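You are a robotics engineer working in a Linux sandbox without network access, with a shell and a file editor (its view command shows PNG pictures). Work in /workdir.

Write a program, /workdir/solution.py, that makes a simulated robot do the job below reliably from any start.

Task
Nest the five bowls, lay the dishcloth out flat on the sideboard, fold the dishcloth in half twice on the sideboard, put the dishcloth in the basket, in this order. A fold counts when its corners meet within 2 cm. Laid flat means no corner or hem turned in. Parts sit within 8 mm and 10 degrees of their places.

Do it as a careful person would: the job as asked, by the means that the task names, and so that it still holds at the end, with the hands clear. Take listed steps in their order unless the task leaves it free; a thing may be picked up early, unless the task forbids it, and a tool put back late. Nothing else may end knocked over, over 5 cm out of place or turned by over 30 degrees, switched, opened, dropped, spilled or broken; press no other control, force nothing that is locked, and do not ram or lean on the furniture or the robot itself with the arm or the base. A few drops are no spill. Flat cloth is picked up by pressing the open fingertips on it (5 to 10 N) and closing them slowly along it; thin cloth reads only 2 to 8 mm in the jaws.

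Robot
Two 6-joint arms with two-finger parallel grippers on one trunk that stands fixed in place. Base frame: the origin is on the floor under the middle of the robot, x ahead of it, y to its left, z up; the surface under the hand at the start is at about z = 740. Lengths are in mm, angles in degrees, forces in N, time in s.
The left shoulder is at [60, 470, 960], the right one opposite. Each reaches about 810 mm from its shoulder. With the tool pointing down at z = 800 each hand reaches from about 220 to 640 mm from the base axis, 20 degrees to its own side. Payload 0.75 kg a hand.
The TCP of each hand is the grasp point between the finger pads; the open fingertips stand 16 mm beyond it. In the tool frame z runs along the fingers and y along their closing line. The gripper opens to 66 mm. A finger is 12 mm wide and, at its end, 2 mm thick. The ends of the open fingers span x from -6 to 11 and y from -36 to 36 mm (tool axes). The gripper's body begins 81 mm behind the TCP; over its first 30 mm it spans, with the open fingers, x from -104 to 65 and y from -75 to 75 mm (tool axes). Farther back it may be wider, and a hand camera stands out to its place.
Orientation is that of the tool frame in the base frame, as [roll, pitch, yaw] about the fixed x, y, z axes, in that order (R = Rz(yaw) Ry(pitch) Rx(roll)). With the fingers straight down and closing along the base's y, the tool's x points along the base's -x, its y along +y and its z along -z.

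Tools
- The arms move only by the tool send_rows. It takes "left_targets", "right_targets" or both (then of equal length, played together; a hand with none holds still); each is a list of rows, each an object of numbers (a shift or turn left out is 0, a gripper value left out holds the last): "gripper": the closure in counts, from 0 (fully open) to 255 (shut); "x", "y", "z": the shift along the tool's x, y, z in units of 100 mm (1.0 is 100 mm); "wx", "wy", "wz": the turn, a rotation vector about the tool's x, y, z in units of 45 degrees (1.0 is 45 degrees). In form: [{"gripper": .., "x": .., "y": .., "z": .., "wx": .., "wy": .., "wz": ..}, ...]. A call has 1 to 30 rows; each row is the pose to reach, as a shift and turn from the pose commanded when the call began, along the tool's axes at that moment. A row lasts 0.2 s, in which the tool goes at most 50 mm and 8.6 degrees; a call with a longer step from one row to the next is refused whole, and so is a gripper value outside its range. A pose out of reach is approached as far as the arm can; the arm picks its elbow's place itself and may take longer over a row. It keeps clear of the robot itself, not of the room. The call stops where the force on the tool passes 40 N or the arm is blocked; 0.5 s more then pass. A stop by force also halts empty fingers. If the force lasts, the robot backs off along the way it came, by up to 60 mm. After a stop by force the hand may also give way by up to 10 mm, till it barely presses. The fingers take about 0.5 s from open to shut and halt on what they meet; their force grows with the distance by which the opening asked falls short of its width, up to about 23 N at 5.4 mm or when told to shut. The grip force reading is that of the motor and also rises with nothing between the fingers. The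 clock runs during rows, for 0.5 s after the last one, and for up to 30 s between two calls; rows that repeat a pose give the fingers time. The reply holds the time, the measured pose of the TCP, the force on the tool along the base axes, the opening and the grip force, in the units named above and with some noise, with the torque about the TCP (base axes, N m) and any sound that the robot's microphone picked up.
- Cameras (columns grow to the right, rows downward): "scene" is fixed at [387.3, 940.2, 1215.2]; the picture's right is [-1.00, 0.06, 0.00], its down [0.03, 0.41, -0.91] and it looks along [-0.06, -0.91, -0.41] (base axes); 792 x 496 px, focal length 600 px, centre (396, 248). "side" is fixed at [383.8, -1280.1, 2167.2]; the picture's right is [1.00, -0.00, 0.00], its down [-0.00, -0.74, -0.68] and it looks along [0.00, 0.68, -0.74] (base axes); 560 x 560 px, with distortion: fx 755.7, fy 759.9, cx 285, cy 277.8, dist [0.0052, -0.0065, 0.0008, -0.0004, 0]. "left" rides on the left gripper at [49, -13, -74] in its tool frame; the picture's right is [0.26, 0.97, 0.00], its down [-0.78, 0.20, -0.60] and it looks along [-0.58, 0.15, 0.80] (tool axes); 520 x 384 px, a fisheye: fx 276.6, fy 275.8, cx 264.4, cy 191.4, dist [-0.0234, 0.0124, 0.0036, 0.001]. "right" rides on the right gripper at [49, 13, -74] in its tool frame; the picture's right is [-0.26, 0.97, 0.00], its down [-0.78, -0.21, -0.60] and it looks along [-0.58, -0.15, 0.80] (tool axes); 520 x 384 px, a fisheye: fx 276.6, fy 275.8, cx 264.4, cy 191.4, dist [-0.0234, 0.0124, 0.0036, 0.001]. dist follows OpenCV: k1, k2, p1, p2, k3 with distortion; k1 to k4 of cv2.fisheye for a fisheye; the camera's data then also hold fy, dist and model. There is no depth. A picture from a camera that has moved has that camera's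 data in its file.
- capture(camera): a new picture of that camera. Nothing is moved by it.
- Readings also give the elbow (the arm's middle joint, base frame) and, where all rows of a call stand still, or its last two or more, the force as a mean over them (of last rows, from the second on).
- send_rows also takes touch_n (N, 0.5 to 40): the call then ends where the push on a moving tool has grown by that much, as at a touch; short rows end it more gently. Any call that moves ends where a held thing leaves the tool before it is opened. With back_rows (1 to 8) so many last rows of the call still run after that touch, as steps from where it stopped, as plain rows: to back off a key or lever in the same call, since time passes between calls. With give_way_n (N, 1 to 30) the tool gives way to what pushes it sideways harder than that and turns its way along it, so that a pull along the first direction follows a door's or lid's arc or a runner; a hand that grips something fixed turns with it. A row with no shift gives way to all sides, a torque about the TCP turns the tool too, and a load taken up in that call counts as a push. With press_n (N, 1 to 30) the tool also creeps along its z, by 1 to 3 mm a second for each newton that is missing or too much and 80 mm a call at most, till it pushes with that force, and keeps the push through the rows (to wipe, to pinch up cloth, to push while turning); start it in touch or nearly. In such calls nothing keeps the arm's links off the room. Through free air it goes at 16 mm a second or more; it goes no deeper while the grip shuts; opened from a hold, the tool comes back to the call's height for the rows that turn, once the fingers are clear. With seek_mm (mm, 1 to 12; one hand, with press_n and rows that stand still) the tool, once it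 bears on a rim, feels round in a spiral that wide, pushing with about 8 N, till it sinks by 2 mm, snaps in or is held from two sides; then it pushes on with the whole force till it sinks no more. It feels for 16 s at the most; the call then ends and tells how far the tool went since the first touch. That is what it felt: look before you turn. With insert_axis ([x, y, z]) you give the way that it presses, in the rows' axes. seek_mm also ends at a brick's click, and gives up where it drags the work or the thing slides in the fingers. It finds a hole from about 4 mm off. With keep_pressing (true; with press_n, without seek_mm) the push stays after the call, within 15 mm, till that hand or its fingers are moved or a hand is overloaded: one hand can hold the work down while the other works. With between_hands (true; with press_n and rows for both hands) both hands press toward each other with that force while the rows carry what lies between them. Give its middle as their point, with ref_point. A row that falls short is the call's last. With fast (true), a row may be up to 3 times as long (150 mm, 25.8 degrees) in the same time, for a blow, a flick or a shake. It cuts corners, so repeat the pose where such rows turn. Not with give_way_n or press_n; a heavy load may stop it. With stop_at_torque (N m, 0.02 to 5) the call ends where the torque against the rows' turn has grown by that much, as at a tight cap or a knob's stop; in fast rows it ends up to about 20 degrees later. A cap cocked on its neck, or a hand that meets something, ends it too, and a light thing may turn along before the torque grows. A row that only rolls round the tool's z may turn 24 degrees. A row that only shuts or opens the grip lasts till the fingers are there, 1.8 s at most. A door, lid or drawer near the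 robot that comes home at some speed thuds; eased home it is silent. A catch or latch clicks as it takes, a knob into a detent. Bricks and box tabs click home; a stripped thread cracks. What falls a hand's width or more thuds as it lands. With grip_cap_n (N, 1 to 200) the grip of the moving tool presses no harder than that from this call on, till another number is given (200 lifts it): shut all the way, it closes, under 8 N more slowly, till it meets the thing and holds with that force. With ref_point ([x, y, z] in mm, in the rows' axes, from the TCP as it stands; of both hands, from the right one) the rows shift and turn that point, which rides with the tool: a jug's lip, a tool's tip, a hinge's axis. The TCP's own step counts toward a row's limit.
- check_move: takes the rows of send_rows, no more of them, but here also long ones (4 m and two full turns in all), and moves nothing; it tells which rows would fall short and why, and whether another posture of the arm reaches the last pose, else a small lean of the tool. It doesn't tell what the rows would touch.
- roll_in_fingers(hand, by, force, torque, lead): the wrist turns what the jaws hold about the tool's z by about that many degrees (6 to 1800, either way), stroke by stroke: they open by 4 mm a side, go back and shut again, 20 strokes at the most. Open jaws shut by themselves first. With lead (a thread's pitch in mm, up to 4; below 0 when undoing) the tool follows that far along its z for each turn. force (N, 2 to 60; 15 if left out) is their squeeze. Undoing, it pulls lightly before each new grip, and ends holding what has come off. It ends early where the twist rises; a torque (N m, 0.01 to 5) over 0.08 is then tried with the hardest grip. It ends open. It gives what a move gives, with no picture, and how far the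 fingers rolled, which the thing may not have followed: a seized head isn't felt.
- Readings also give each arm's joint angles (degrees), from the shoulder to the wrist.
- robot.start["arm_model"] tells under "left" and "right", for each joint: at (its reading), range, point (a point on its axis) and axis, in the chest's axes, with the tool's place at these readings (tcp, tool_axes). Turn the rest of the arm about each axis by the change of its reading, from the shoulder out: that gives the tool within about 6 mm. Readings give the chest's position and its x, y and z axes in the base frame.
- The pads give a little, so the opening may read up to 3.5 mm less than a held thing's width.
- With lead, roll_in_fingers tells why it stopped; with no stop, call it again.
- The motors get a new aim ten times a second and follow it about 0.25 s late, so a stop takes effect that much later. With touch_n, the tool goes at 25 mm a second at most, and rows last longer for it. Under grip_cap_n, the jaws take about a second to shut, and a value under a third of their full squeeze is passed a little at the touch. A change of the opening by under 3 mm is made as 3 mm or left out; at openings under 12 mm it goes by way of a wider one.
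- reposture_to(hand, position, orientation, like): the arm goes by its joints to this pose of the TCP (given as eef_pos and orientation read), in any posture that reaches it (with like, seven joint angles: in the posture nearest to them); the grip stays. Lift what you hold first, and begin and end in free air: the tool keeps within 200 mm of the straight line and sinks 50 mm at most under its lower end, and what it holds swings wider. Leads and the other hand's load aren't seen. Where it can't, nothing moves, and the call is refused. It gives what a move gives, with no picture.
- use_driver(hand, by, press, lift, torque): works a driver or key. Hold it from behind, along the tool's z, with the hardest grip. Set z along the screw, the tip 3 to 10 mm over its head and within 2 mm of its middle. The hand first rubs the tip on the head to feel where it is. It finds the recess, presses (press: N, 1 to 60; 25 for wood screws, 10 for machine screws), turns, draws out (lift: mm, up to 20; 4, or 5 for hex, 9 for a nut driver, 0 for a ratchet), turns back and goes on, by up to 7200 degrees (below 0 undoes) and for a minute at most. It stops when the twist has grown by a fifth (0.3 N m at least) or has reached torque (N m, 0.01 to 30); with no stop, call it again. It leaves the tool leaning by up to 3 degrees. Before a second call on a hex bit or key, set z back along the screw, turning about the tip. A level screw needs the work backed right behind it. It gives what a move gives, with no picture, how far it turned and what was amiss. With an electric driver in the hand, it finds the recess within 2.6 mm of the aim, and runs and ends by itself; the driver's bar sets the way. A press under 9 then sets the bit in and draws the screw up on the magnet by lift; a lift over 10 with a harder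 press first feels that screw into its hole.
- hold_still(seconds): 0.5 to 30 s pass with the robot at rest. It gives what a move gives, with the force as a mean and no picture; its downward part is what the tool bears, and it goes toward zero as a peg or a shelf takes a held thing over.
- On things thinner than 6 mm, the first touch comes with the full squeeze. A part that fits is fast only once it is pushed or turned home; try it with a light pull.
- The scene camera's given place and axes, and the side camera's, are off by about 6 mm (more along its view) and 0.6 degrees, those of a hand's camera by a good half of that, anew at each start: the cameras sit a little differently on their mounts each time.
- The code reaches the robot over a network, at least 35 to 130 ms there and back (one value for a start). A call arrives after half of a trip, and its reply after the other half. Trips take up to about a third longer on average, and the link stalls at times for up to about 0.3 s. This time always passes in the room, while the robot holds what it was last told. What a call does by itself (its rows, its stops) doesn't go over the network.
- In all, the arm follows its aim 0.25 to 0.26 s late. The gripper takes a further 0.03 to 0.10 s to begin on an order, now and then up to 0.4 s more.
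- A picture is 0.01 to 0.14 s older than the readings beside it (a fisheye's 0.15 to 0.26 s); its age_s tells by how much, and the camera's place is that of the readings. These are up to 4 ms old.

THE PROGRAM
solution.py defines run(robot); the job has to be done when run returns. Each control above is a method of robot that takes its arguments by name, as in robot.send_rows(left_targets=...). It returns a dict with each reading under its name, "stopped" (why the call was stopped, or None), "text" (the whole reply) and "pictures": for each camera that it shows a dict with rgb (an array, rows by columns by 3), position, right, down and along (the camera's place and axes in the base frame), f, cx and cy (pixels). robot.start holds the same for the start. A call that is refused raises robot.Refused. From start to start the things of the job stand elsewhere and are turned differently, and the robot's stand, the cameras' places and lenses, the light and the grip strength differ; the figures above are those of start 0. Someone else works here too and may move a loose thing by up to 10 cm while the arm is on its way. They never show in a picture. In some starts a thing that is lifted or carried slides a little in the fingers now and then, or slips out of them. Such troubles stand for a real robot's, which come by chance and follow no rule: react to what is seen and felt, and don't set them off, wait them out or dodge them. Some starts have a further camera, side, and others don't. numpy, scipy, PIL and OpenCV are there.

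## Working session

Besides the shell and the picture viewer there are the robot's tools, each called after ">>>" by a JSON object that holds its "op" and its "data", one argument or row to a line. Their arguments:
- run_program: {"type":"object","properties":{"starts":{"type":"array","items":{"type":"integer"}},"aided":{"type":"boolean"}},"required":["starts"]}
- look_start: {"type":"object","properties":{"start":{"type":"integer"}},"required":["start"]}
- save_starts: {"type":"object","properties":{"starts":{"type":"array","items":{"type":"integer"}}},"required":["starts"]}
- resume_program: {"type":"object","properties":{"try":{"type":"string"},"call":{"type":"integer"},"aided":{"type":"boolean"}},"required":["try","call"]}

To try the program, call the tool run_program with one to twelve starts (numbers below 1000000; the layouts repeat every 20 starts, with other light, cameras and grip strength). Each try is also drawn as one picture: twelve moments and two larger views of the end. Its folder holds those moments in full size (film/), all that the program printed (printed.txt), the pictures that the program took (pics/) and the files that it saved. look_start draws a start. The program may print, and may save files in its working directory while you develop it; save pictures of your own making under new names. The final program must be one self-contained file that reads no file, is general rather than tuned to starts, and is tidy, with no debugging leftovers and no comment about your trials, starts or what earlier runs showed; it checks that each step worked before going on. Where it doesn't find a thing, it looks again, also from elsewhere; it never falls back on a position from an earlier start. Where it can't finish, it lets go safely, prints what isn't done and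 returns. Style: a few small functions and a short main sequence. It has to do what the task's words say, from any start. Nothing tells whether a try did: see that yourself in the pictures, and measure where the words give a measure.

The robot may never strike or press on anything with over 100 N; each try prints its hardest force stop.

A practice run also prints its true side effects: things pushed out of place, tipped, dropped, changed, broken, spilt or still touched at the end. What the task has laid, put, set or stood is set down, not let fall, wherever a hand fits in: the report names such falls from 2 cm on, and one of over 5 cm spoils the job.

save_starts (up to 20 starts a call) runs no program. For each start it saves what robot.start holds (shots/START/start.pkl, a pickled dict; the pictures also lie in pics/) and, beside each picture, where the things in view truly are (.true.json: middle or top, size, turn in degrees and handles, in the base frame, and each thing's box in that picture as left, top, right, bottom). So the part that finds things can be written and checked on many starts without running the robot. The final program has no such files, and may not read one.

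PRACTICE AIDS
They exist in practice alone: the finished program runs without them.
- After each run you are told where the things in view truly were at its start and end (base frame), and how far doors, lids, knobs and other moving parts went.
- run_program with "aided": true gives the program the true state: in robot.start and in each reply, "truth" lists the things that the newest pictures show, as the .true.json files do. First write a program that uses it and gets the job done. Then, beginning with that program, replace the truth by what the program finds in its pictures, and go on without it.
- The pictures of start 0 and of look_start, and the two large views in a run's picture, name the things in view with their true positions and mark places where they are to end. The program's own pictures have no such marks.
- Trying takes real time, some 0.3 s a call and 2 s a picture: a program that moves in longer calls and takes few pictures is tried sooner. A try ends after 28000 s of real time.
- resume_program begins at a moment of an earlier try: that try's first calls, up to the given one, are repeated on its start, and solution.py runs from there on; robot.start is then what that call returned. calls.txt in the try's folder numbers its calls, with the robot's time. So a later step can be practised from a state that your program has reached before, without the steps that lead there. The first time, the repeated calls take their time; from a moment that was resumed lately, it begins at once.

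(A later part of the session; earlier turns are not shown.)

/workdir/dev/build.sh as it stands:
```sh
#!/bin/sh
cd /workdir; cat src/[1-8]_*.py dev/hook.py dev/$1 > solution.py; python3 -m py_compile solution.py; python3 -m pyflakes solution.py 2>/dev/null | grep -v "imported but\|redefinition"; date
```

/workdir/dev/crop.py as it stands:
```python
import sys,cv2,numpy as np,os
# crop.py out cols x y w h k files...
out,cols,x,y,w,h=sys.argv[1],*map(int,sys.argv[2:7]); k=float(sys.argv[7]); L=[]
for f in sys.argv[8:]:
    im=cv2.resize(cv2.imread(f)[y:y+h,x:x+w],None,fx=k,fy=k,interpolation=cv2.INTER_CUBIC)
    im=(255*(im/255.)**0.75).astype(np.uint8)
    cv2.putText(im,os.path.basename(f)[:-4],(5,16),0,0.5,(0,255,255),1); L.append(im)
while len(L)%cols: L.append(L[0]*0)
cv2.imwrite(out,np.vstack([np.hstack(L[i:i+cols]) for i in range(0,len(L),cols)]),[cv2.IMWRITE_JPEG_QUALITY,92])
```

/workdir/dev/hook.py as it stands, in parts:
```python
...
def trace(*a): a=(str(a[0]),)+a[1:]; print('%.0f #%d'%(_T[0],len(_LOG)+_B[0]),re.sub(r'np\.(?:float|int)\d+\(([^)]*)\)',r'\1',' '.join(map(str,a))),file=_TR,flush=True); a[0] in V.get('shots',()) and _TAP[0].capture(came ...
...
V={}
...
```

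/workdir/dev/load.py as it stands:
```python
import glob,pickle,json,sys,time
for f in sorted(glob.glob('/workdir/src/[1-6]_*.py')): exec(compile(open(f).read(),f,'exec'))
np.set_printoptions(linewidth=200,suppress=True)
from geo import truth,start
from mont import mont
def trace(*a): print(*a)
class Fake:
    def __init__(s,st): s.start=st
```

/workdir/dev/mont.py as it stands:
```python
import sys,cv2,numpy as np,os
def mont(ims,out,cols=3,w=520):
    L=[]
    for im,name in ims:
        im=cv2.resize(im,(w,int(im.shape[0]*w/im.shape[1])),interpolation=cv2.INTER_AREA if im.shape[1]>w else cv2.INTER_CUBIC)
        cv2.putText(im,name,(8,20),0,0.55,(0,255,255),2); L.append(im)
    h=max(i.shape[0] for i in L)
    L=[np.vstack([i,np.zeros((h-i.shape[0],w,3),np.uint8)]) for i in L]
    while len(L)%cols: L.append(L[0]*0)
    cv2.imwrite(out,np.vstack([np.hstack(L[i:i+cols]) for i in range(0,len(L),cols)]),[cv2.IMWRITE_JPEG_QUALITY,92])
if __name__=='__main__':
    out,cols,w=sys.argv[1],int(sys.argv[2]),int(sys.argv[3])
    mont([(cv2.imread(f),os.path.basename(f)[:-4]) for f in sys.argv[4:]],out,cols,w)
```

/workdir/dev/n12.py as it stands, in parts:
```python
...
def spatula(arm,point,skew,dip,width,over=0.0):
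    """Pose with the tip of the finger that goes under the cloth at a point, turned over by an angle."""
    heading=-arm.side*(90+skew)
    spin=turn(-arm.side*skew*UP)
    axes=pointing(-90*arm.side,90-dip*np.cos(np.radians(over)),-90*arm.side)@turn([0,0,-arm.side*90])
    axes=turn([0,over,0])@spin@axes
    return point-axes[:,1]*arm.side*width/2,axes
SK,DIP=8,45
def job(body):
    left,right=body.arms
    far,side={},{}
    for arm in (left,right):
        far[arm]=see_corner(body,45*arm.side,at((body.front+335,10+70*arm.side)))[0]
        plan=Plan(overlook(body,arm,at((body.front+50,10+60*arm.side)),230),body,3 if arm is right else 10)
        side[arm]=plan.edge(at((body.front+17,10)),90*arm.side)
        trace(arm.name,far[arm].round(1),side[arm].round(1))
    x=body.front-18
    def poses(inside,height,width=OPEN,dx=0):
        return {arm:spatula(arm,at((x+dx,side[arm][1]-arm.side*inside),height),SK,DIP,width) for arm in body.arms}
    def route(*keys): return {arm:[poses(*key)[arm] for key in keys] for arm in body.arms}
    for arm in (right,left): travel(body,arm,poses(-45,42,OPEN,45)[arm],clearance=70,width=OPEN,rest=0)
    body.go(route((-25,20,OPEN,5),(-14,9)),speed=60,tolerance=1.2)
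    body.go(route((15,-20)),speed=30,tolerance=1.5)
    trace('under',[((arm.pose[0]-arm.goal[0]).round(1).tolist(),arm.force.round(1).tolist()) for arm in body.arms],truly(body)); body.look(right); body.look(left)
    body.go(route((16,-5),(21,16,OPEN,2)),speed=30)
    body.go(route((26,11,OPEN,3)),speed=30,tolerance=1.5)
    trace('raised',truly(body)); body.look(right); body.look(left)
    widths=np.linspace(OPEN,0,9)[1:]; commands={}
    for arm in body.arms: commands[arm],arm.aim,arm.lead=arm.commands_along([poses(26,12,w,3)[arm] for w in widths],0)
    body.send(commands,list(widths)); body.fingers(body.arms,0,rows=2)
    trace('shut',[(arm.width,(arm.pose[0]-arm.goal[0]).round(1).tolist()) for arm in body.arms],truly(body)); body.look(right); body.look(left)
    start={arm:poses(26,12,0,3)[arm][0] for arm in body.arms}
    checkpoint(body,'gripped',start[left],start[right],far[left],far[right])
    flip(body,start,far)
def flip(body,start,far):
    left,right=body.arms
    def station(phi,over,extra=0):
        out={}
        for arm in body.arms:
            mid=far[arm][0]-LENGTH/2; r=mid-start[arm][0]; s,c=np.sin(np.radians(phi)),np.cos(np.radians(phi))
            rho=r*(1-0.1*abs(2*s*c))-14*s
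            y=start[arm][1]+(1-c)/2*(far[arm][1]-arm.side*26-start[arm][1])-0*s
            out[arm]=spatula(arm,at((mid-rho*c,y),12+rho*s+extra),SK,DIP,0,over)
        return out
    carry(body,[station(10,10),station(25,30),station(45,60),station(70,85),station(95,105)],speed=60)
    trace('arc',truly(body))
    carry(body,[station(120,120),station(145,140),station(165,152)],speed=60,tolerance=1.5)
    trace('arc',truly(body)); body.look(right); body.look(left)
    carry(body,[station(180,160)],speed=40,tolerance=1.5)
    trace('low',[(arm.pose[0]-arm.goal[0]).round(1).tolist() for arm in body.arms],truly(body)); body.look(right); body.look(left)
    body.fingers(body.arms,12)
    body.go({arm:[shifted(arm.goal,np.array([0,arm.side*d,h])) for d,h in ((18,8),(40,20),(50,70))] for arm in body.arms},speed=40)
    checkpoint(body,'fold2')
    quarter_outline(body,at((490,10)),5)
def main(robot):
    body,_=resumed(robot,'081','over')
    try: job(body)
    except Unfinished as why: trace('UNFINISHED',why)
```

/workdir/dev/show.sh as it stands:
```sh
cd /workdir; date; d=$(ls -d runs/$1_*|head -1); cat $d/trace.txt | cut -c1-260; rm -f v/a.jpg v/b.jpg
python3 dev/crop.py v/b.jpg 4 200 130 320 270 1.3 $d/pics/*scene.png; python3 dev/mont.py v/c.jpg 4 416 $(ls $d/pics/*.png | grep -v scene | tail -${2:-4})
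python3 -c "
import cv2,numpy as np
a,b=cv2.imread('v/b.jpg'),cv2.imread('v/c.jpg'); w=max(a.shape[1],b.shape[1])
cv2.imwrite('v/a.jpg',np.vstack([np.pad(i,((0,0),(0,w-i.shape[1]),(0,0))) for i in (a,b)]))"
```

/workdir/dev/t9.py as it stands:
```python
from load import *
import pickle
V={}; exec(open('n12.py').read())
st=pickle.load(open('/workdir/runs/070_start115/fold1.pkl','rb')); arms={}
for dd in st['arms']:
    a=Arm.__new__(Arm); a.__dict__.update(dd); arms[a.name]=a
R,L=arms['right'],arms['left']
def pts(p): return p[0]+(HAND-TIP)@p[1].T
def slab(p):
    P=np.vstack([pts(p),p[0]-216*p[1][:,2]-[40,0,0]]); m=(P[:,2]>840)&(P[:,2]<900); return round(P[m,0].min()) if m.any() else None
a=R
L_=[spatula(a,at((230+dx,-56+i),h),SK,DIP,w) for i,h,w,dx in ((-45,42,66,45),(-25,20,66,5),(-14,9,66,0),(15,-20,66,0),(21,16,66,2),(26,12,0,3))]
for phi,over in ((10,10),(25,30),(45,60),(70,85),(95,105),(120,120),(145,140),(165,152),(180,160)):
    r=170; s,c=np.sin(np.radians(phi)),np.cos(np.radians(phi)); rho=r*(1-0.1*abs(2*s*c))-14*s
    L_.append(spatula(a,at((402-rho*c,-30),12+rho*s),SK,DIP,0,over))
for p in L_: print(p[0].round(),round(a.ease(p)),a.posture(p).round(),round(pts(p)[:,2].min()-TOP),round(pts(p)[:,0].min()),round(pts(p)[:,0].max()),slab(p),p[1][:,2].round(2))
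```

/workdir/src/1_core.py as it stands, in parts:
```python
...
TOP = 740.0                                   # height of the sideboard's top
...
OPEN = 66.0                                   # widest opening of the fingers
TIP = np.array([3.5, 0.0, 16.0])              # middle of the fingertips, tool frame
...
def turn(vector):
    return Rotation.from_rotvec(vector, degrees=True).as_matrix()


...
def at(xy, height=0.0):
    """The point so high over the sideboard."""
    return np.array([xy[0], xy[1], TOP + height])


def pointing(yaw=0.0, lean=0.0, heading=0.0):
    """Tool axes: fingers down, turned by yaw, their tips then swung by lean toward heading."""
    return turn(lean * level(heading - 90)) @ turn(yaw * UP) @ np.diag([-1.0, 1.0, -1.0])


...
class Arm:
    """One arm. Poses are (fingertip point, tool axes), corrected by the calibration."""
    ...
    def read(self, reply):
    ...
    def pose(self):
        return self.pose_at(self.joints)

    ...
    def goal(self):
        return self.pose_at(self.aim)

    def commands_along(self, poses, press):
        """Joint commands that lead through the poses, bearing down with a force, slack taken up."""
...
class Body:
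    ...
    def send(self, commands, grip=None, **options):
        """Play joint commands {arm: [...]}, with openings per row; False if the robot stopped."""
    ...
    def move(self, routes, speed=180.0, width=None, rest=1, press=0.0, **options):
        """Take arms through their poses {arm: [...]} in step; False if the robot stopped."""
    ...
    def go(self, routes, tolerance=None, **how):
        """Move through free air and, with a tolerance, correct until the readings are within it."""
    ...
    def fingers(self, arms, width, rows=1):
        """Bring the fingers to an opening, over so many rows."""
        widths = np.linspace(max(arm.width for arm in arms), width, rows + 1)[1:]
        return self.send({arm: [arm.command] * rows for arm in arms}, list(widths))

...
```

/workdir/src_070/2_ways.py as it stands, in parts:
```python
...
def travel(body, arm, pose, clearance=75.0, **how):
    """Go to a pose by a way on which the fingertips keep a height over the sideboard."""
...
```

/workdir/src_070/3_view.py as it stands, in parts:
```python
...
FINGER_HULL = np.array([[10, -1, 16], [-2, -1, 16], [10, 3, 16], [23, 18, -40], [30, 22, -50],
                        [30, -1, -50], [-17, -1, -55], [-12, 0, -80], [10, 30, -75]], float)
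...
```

```bash
cd /workdir && python3 - <<'E'
s=open('dev/n12.py').read()
a=s.index("    heading=-arm.side*(90+skew)"); b=s.index("    return point-axes")
s=s[:a]+'''    heading=-arm.side*(90+skew)
    axes=pointing(heading,90-dip,heading)@turn([0,0,-arm.side*(90+over)])
'''+s[b:]
s=s.replace("route((-25,20,OPEN,5),(-14,9))","route((-25,20,OPEN,25),(-10,5,OPEN,3))")
s=s.replace("body.go(route((16,-5),(21,16,OPEN,2)),speed=30)","body.go(route((16,-5)),speed=30,rest=0); close(route((16,-4,56),(17,0,50),(19,8,44,1),(21,16,38,2),(21,16,38,2)),(56,50,44,38,38))")
s=s.replace("route((26,11,OPEN,3))","route((26,11,38,3))")
a=s.index("    widths=np.linspace"); b=s.index("    trace('shut'")
s=s[:a]+'''    widths=np.linspace(38,0,6)[1:]; close(route(*[(26,12,w,3) for w in widths]),widths); body.fingers(body.arms,0,rows=2)
'''+s[b:]
s=s.replace("    for arm in (right,left): travel(","""    def close(routes,widths):
        commands={}
        for arm in routes: commands[arm],arm.aim,arm.lead=arm.commands_along(routes[arm],0)
        body.send(commands,list(widths))
    for arm in (right,left): travel(""")
s=s.replace("12+rho*s+extra),SK,DIP,0,over)","12+rho*s+extra),SK*c+20*s*c,DIP-35*s*s,0,over)")
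s=s.replace("station(165,152)","station(165,160)").replace("station(180,160)","station(180,174)").replace("station(145,140)","station(145,145)")
open('dev/n12.py','w').write(s)
s=open('dev/t9.py').read()
s=s.replace("(-25,20,66,5),(-14,9,66,0),(15,-20,66,0),(21,16,66,2)","(-25,20,66,25),(-10,5,66,3),(15,-20,66,0),(21,16,38,2)").replace("SK,DIP,0,over","SK*c+20*s*c,DIP-35*s*s,0,over").replace("(145,140),(165,152),(180,160)","(145,145),(165,160),(180,174)")
open('dev/t9.py','w').write(s)
E
cd dev; python3 t9.py; cd ..; sh dev/build.sh n12.py
```

```text
[272. -78. 805.] 22 [ 45.  24. 123.  89.  34. -44.] 70 215 398 215 [-0.1   0.7  -0.71]
[252. -58. 783.] 20 [ 50.  28. 123.  99.  32. -51.] 48 195 378 195 [-0.1   0.7  -0.71]
[230. -43. 768.] 18 [ 54.  31. 123. 108.  30. -56.] 33 173 356 173 [-0.1   0.7  -0.71]
[227. -18. 743.] 17 [ 57.  37. 117. 112.  29. -59.] 8 170 353 194 [-0.1   0.7  -0.71]
[230. -22. 769.] 17 [ 56.  32. 119. 105.  29. -52.] 34 173 356 173 [-0.1   0.7  -0.71]
[233. -30. 752.] 18 [ 55.  35. 119. 110.  30. -58.] 16 176 359 200 [-0.1   0.7  -0.71]
[243. -30. 780.] 21 [ 53.  31. 118.  97.  33. -39.] 38 191 374 193 [-0.14  0.71 -0.69]
[265. -30. 816.] 29 [ 47.  30. 115.  89.  41. -15.] 60 214 405 214 [-0.2   0.75 -0.63]
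[301. -30. 853.] 36 [ 40.  31. 111.  92.  53.  10.] 68 243 421 243 [-0.24  0.85 -0.46]
[352. -30. 889.] 33 [ 35.  34. 108. 104.  63.  29.] 68 287 449 296 [-0.15  0.96 -0.24]
[415. -30. 905.] 31 [ 33.  36. 105. 114.  60.  48.] 74 327 493 329 [ 0.04  0.98 -0.18]
[474. -30. 876.] 29 [ 33.  38.  98. 114.  45.  68.] 70 362 536 362 [ 0.21  0.92 -0.32]
[522. -30. 836.] 21 [ 33.  44.  84.  86.  33. 122.] 70 380 569 380 [ 0.23  0.8  -0.55]
[554. -30. 793.] 12 [ 32.  54.  66.  59.  38. 160.] 46 419 607 419 [ 0.16  0.72 -0.68]
[572. -30. 752.] -5 [ 30.  65.  51.  52.  45. 177.] 14 448 627 448 [ 0.1   0.7  -0.71]
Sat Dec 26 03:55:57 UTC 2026
```

>>> {"op": "resume_program", "data": {
  "try": "081_start115",
  "call": 270,
  "aided": true
}}

```text
start 115: the program ran to its end; ended at 421 s after 17 calls; force stops 1, the hardest at 40 N; side effects: dish cloth is still touched; picture: runs/082_start115/film.png
truly, at the start (base frame, mm): blue prep bowl middle [358.0, 226.0, 765.0], turned -93.0 degrees; green prep bowl middle [552.0, 358.0, 763.0], turned -93.0 degrees; yellow prep bowl middle [417.0, 358.0, 761.0], turned -78.0 degrees; orange prep bowl middle [481.0, 238.0, 759.0], turned -82.0 degrees; red prep bowl middle [537.0, 131.0, 757.0], turned -105.0 degrees; dishcloth middle [417.0, -28.0, 753.0], its own corners [[337.0, 77.0, 741.0], [332.0, -116.0, 741.0], [520.0, -131.0, 751.0], [513.0, 60.0, 741.0]], 40% lying open; sideboard top [448.0, -30.0, 740.0], turned 90.0 degrees; cloth basket top [440.0, -355.0, 744.0], turned -90.0 degrees; basket middle [440.0, -355.0, 762.0], turned -90.0 degrees
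truly, at the end (base frame, mm): blue prep bowl middle [359.0, 317.0, 765.0], turned -94.0 degrees; green prep bowl middle [360.0, 319.0, 767.0], turned -97.0 degrees; yellow prep bowl middle [358.0, 318.0, 769.0], turned -82.0 degrees; orange prep bowl middle [359.0, 321.0, 771.0], turned -55.0 degrees; red prep bowl middle [360.0, 319.0, 773.0], turned -170.0 degrees; dishcloth middle [400.0, 6.0, 742.0], its own corners [[583.0, -47.0, 741.0], [226.0, -57.0, 729.0], [227.0, -59.0, 734.0], [581.0, -53.0, 742.0]], 50% lying open; sideboard top [448.0, -30.0, 740.0], turned 90.0 degrees; cloth basket top [440.0, -355.0, 744.0], turned -90.0 degrees; basket middle [440.0, -355.0, 762.0], turned -90.0 degrees
```

```bash
cd /workdir && sh dev/show.sh 082 11 | tail -18
```

```text
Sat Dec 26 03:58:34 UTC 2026
0 #0 /workdir/runs/082_start115 1798257447.4031308
399 #273 corner 45 [583.  80.] [573.  86.] True err0 [-10, 133]
402 #275 left [573.2  86.3 743. ] [265.5  79.  740. ]
406 #278 corner -45 [583. -60.] [578. -53.] True err3 [-3, 0]
408 #280 right [578.4 -53.1 743. ] [265.5 -64.  740. ]
421 #287 !! send_rows stopped in row 6 (right hand): the force on the tool passed its limit at 40 N (the readings are from after the stop); the commanded pose is now the measured one
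421 #287 UNFINISHED an arm was stopped on its way[ WARN:0@0.007] global loadsave.cpp:275 findDecoder imread_('runs/082_start115/pics/*scene.png'): can't open/read file: check file path/integrity
Traceback (most recent call last):
  File "/workdir/dev/crop.py", line 5, in <module>
    im=cv2.resize(cv2.imread(f)[y:y+h,x:x+w],None,fx=k,fy=k,interpolation=cv2.INTER_CUBIC)
                  ~~~~~~~~~~~~~^^^^^^^^^^^^^
TypeError: 'NoneType' object is not subscriptable
[ WARN:0@0.007] global loadsave.cpp:275 findDecoder imread_('v/b.jpg'): can't open/read file: check file path/integrity
Traceback (most recent call last):
  File "<string>", line 3, in <module>
    a,b=cv2.imread('v/b.jpg'),cv2.imread('v/c.jpg'); w=max(a.shape[1],b.shape[1])
                                                           ^^^^^^^
AttributeError: 'NoneType' object has no attribute 'shape'
```

View /workdir/v/a.jpg

```text
The path /workdir/v/a.jpg does not exist. Please provide a valid path.
```

```bash
cd /workdir && python3 -c "
import pickle
L,_=pickle.load(open('runs/082_start115/log.pkl','rb'))
for n,k,r in L[-7:]: print(n,r['t'],r['right_eef_pos'],r['right_force'],r['right_moment'],r['left_eef_pos'],r['left_force'])
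"; ls runs/082_start115/film | tail -3; python3 dev/mont.py v/a.jpg 2 800 $(ls runs/082_start115/film/* | tail -2)
```

```text
send_rows 411.4 [286.9, -95.4, 819.8] [-0.3, -0.7, 0.9] [0.11, 0.09, 0.05] [345.6, 235.7, 907.3] [4.7, -2.5, -1.5]
send_rows 414.3 [286.1, -95.9, 819.1] [-0.5, -0.4, 0.9] [0.11, 0.04, 0.01] [289.9, 110.8, 819.8] [1.9, 0.4, 2.2]
send_rows 416.3 [244.9, -61.0, 782.9] [-0.3, -1.5, 3.3] [0.12, 0.09, 0.14] [249.0, 76.9, 781.3] [0.9, -0.1, 1.8]
send_rows 417.3 [242.5, -60.1, 779.2] [0.1, 0.0, 3.0] [-0.19, -0.08, -0.05] [246.1, 78.0, 779.3] [2.7, -0.5, 1.9]
send_rows 418.3 [240.6, -61.4, 778.9] [-0.6, 1.9, 2.1] [-0.21, -0.15, -0.11] [244.5, 78.9, 778.3] [0.7, 0.6, 1.7]
send_rows 419.3 [242.5, -61.8, 778.7] [-0.7, 0.4, 1.5] [0.14, 0.05, -0.03] [247.1, 77.6, 779.5] [-3.4, 3.2, 3.2]
send_rows 421.0 [242.1, -48.3, 768.3] [-0.2, -0.1, 4.8] [-0.31, 0.01, -0.08] [247.4, 64.4, 770.2] [-1.3, 3.6, 6.8]
09_402s.png
10_421s.png
11_421s.png
```

View /workdir/runs/082_start115/film.png

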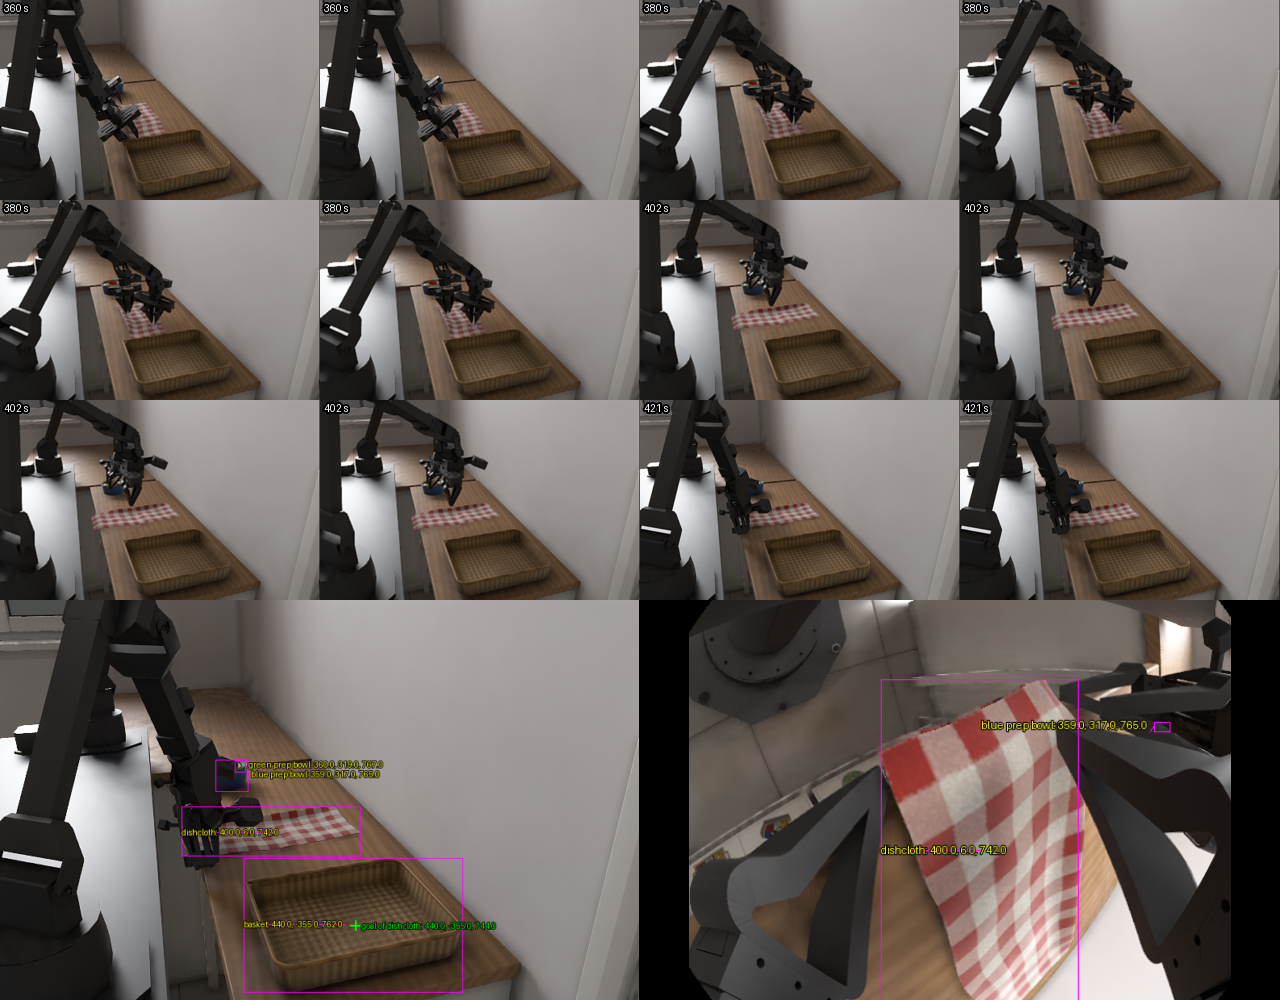

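```bash
cd /workdir/dev && cat > t10.py <<'E'
from load import *
import pickle
st=pickle.load(open('/workdir/runs/081_start115/over.pkl','rb')); arms={}
for dd in st['arms']:
    a=Arm.__new__(Arm); a.__dict__.update(dd); arms[a.name]=a
L,_=pickle.load(open('/workdir/runs/082_start115/log.pkl','rb'))
for n,k,r in L[-2:]:
  for a in arms.values():
    a.read(r); p=a.pose; u=p[0]+p[1][:,1]*a.side*33
    print(a.name,u.round(1),p[1][:,2].round(2),p[1][:,0].round(2),a.offset.round(1))
    H=(FINGER_HULL+[0,33,0])*[1,a.side,1]; print((p[0]+(H-TIP)@p[1].T).round().tolist())
print(L[-1][2]['text'][-600:])
E
python3 t10.py; cd ..; python3 - <<'E'
import cv2,glob
f=sorted(glob.glob('/workdir/runs/082_start115/film/*'))[-1]; im=cv2.imread(f); print(im.shape)
cv2.imwrite('/workdir/v/a.jpg',cv2.resize(im[int(im.shape[0]*.3):int(im.shape[0]*.8),int(im.shape[1]*.15):int(im.shape[1]*.55)],None,fx=4,fy=4,interpolation=cv2.INTER_CUBIC))
E
```

```text
left [234.   88.5 745. ] [-0.1  -0.7  -0.71] [-0.99  0.14  0.  ] [ 0.8 -0.1  0.1 -2.6  0.7 -1.6]
[[227.0, 89.0, 746.0], [239.0, 87.0, 746.0], [228.0, 91.0, 743.0], [222.0, 143.0, 772.0], [216.0, 154.0, 776.0], [214.0, 138.0, 792.0], [261.0, 135.0, 796.0], [259.0, 154.0, 813.0], [239.0, 174.0, 788.0]]
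right [234.3 -74.3 744.3] [-0.1  0.7 -0.7] [-0.99 -0.14 -0.  ] [ 0.5 -0.3  0.3 -1.2  0.2  4. ]
[[228.0, -74.0, 745.0], [240.0, -73.0, 745.0], [228.0, -77.0, 742.0], [222.0, -129.0, 771.0], [216.0, -140.0, 775.0], [214.0, -124.0, 791.0], [261.0, -121.0, 795.0], [259.0, -140.0, 812.0], [239.0, -160.0, 787.0]]
left [233.7  74.8 735.7] [-0.09 -0.71 -0.7 ] [-0.99  0.12  0.01] [ 0.8 -0.1  0.1 -2.6  0.7 -1.6]
[[227.0, 75.0, 736.0], [239.0, 73.0, 736.0], [227.0, 78.0, 734.0], [221.0, 129.0, 762.0], [215.0, 140.0, 767.0], [213.0, 124.0, 783.0], [260.0, 122.0, 786.0], [258.0, 141.0, 803.0], [238.0, 161.0, 778.0]]
right [233.3 -61.  734.1] [-0.09  0.7  -0.71] [-0.99 -0.12  0.01] [ 0.5 -0.3  0.3 -1.2  0.2  4. ]
[[227.0, -61.0, 735.0], [239.0, -60.0, 735.0], [227.0, -64.0, 732.0], [221.0, -115.0, 761.0], [215.0, -126.0, 766.0], [213.0, -110.0, 782.0], [260.0, -107.0, 785.0], [258.0, -126.0, 802.0], [238.0, -147.0, 777.0]]
-0.31, 0.01, -0.08]
right_width: 65.0
right_gripper_force: 0.1
right_joint angles: [54.9, 32.9, 0.0, 121.3, 110.2, 30.0, -57.5]
right_elbow: [182.9, -295.9, 1178.9]
left joints allow a turn about the tool's z of: [90.0, -60.0]
right joints allow a turn about the tool's z of: [60.0, -60.0]
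chest position: [-0.1, 0.1, 959.9]
chest axes: [[1.0, 0.0, 0.0003], [0.0, 1.0, -0.0001], [-0.0003, 0.0001, 1.0]]
stops so far: 1, the hardest at 40 N
stopped in row 6 (right hand): the force on the tool passed its limit at 40 N (the readings are from after the stop); the commanded pose is now the measured one
(400, 640, 3)
```

View /workdir/v/a.jpg

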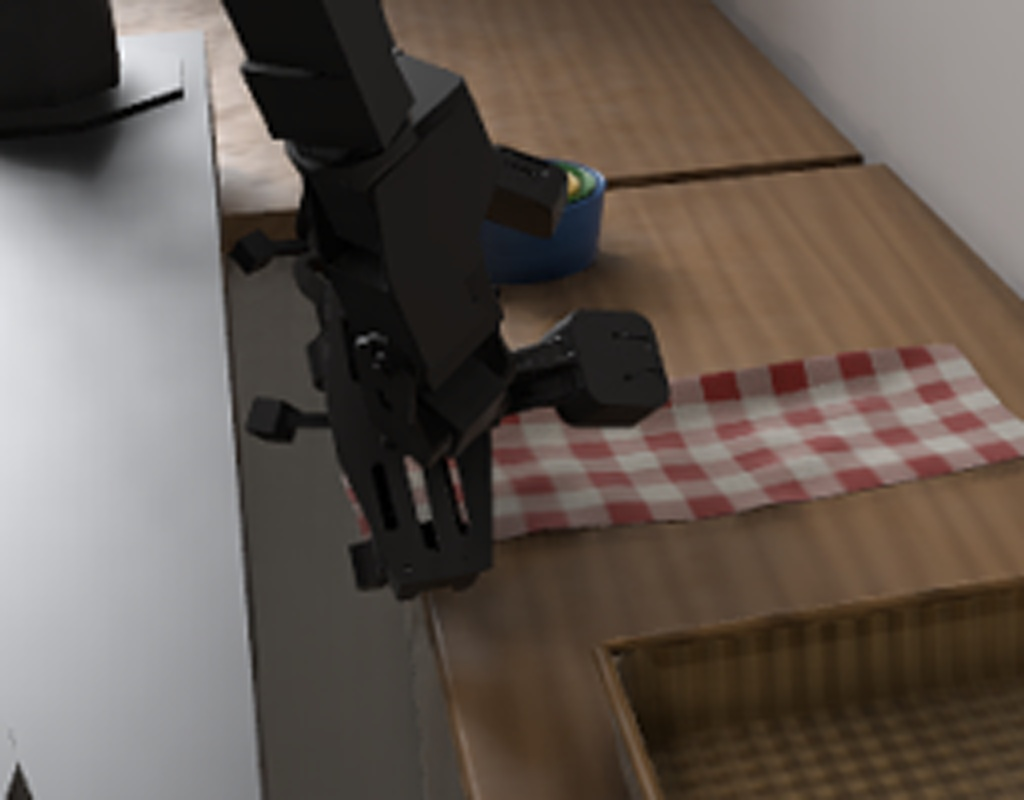

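```bash
cd /workdir && python3 - <<'E'
s=open('dev/n12.py').read()
a=s.index("def job"); b=s.index("def main")
s=s[:a]+'''def job(body):
    arm=body.right; V['shots']=('probe',)
    def P(out,h,sk,dip,w=66,over=0): return spatula(arm,at((body.front-out,-95),h),sk,dip,w,over)
    travel(body,arm,P(-30,45,8,45),clearance=70,width=OPEN,rest=0)
    for out,sk,dip in ((10,8,45),(18,8,45),(25,8,45),(32,8,45),(18,0,45),(18,8,55),(25,8,55)):
        body.go({arm:[P(out,5,sk,dip)]},speed=50,tolerance=1.2)
        for h in range(0,-33,-4):
            ok=body.move({arm:[P(out,h,sk,dip)]},speed=30,rest=2)
            miss=arm.pose[0]-arm.goal[0]
            if not ok or np.linalg.norm(miss)>6 or abs(arm.force).max()>14: break
        u=arm.pose[0]+arm.pose[1][:,1]*arm.side*33
        trace('probe',out,sk,dip,'h',h,(u-[body.front,-95,TOP]).round(1),arm.force)
        body.go({arm:[P(out,5,sk,dip)]},speed=50)
    body.go({arm:[P(-30,45,8,45)]},speed=50)
'''+s[b:]
open('dev/n13.py','w').write(s)
E
sh dev/build.sh n13.py
```

```text
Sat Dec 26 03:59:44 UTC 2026
```

>>> {"op": "resume_program", "data": {
  "try": "081_start115",
  "call": 270,
  "aided": true
}}

```text
start 115: the program ran to its end; ended at 451 s after 54 calls; force stops 0; side effects: none; picture: runs/083_start115/film.png
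truly, at the start (base frame, mm): blue prep bowl middle [358.0, 226.0, 765.0], turned -93.0 degrees; green prep bowl middle [552.0, 358.0, 763.0], turned -93.0 degrees; yellow prep bowl middle [417.0, 358.0, 761.0], turned -78.0 degrees; orange prep bowl middle [481.0, 238.0, 759.0], turned -82.0 degrees; red prep bowl middle [537.0, 131.0, 757.0], turned -105.0 degrees; dishcloth middle [417.0, -28.0, 753.0], its own corners [[337.0, 77.0, 741.0], [332.0, -116.0, 741.0], [520.0, -131.0, 751.0], [513.0, 60.0, 741.0]], 40% lying open; sideboard top [448.0, -30.0, 740.0], turned 90.0 degrees; cloth basket top [440.0, -355.0, 744.0], turned -90.0 degrees; basket middle [440.0, -355.0, 762.0], turned -90.0 degrees
truly, at the end (base frame, mm): blue prep bowl middle [359.0, 317.0, 765.0], turned -94.0 degrees; green prep bowl middle [360.0, 319.0, 767.0], turned -97.0 degrees; yellow prep bowl middle [358.0, 318.0, 769.0], turned -82.0 degrees; orange prep bowl middle [359.0, 321.0, 771.0], turned -55.0 degrees; red prep bowl middle [360.0, 319.0, 773.0], turned -170.0 degrees; dishcloth middle [400.0, 7.0, 742.0], its own corners [[583.0, -47.0, 741.0], [225.0, -56.0, 729.0], [227.0, -58.0, 734.0], [581.0, -53.0, 742.0]], 51% lying open; sideboard top [448.0, -30.0, 740.0], turned 90.0 degrees; cloth basket top [440.0, -355.0, 744.0], turned -90.0 degrees; basket middle [440.0, -355.0, 762.0], turned -90.0 degrees
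```

```bash
cd /workdir && cat runs/083_start115/trace.txt | cut -c1-200; python3 dev/crop.py v/a.jpg 4 170 230 170 170 2.4 runs/083_start115/pics/*scene.png
```

```text
0 #0 /workdir/runs/083_start115 1798257605.3416464
403 #275 probe 10 8 45 h -4 [-9.3  1.1 -1.5] [ -4.4 -12.8  15.3]
410 #282 probe 18 8 45 h -12 [-18.8   1.7  -8.4] [-5.5 -8.  14.3]
415 #288 !! send_rows right hand out of reach, approached as far as the arm can: row 1 (row 1: the arm would meet the robot's body; short by 4.0 mm and 0.0 degrees)
415 #288 probe 25 8 45 h -8 [-24.2   0.3  -1.6] [-1.3 -2.7  3.5]
420 #294 !! send_rows right hand out of reach, approached as far as the arm can: row 1 (row 1: the arm would meet the robot's body; short by 7.0 mm and 1.0 degrees)
420 #294 probe 32 8 45 h 0 [-29.8   1.9   5.4] [-1.  -1.3  1.1]
428 #302 !! send_rows right hand out of reach, approached as far as the arm can: row 1 (row 1: the arm would meet the robot's body; short by 4.0 mm and 0.0 degrees)
428 #302 probe 18 0 45 h -8 [-18.9   0.7  -2.7] [-1.7 -3.5  3.7]
442 #315 probe 18 8 55 h -20 [-19.6   5.  -13.9] [-7.5 -7.3 14.2]
447 #321 !! send_rows right hand out of reach, approached as far as the arm can: row 1 (row 1: the arm would meet the robot's body; short by 4.0 mm and 0.0 degrees)
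447 #321 probe 25 8 55 h -4 [-25.5  -0.3   0.3] [-0.5 -1.8  2.5]
```

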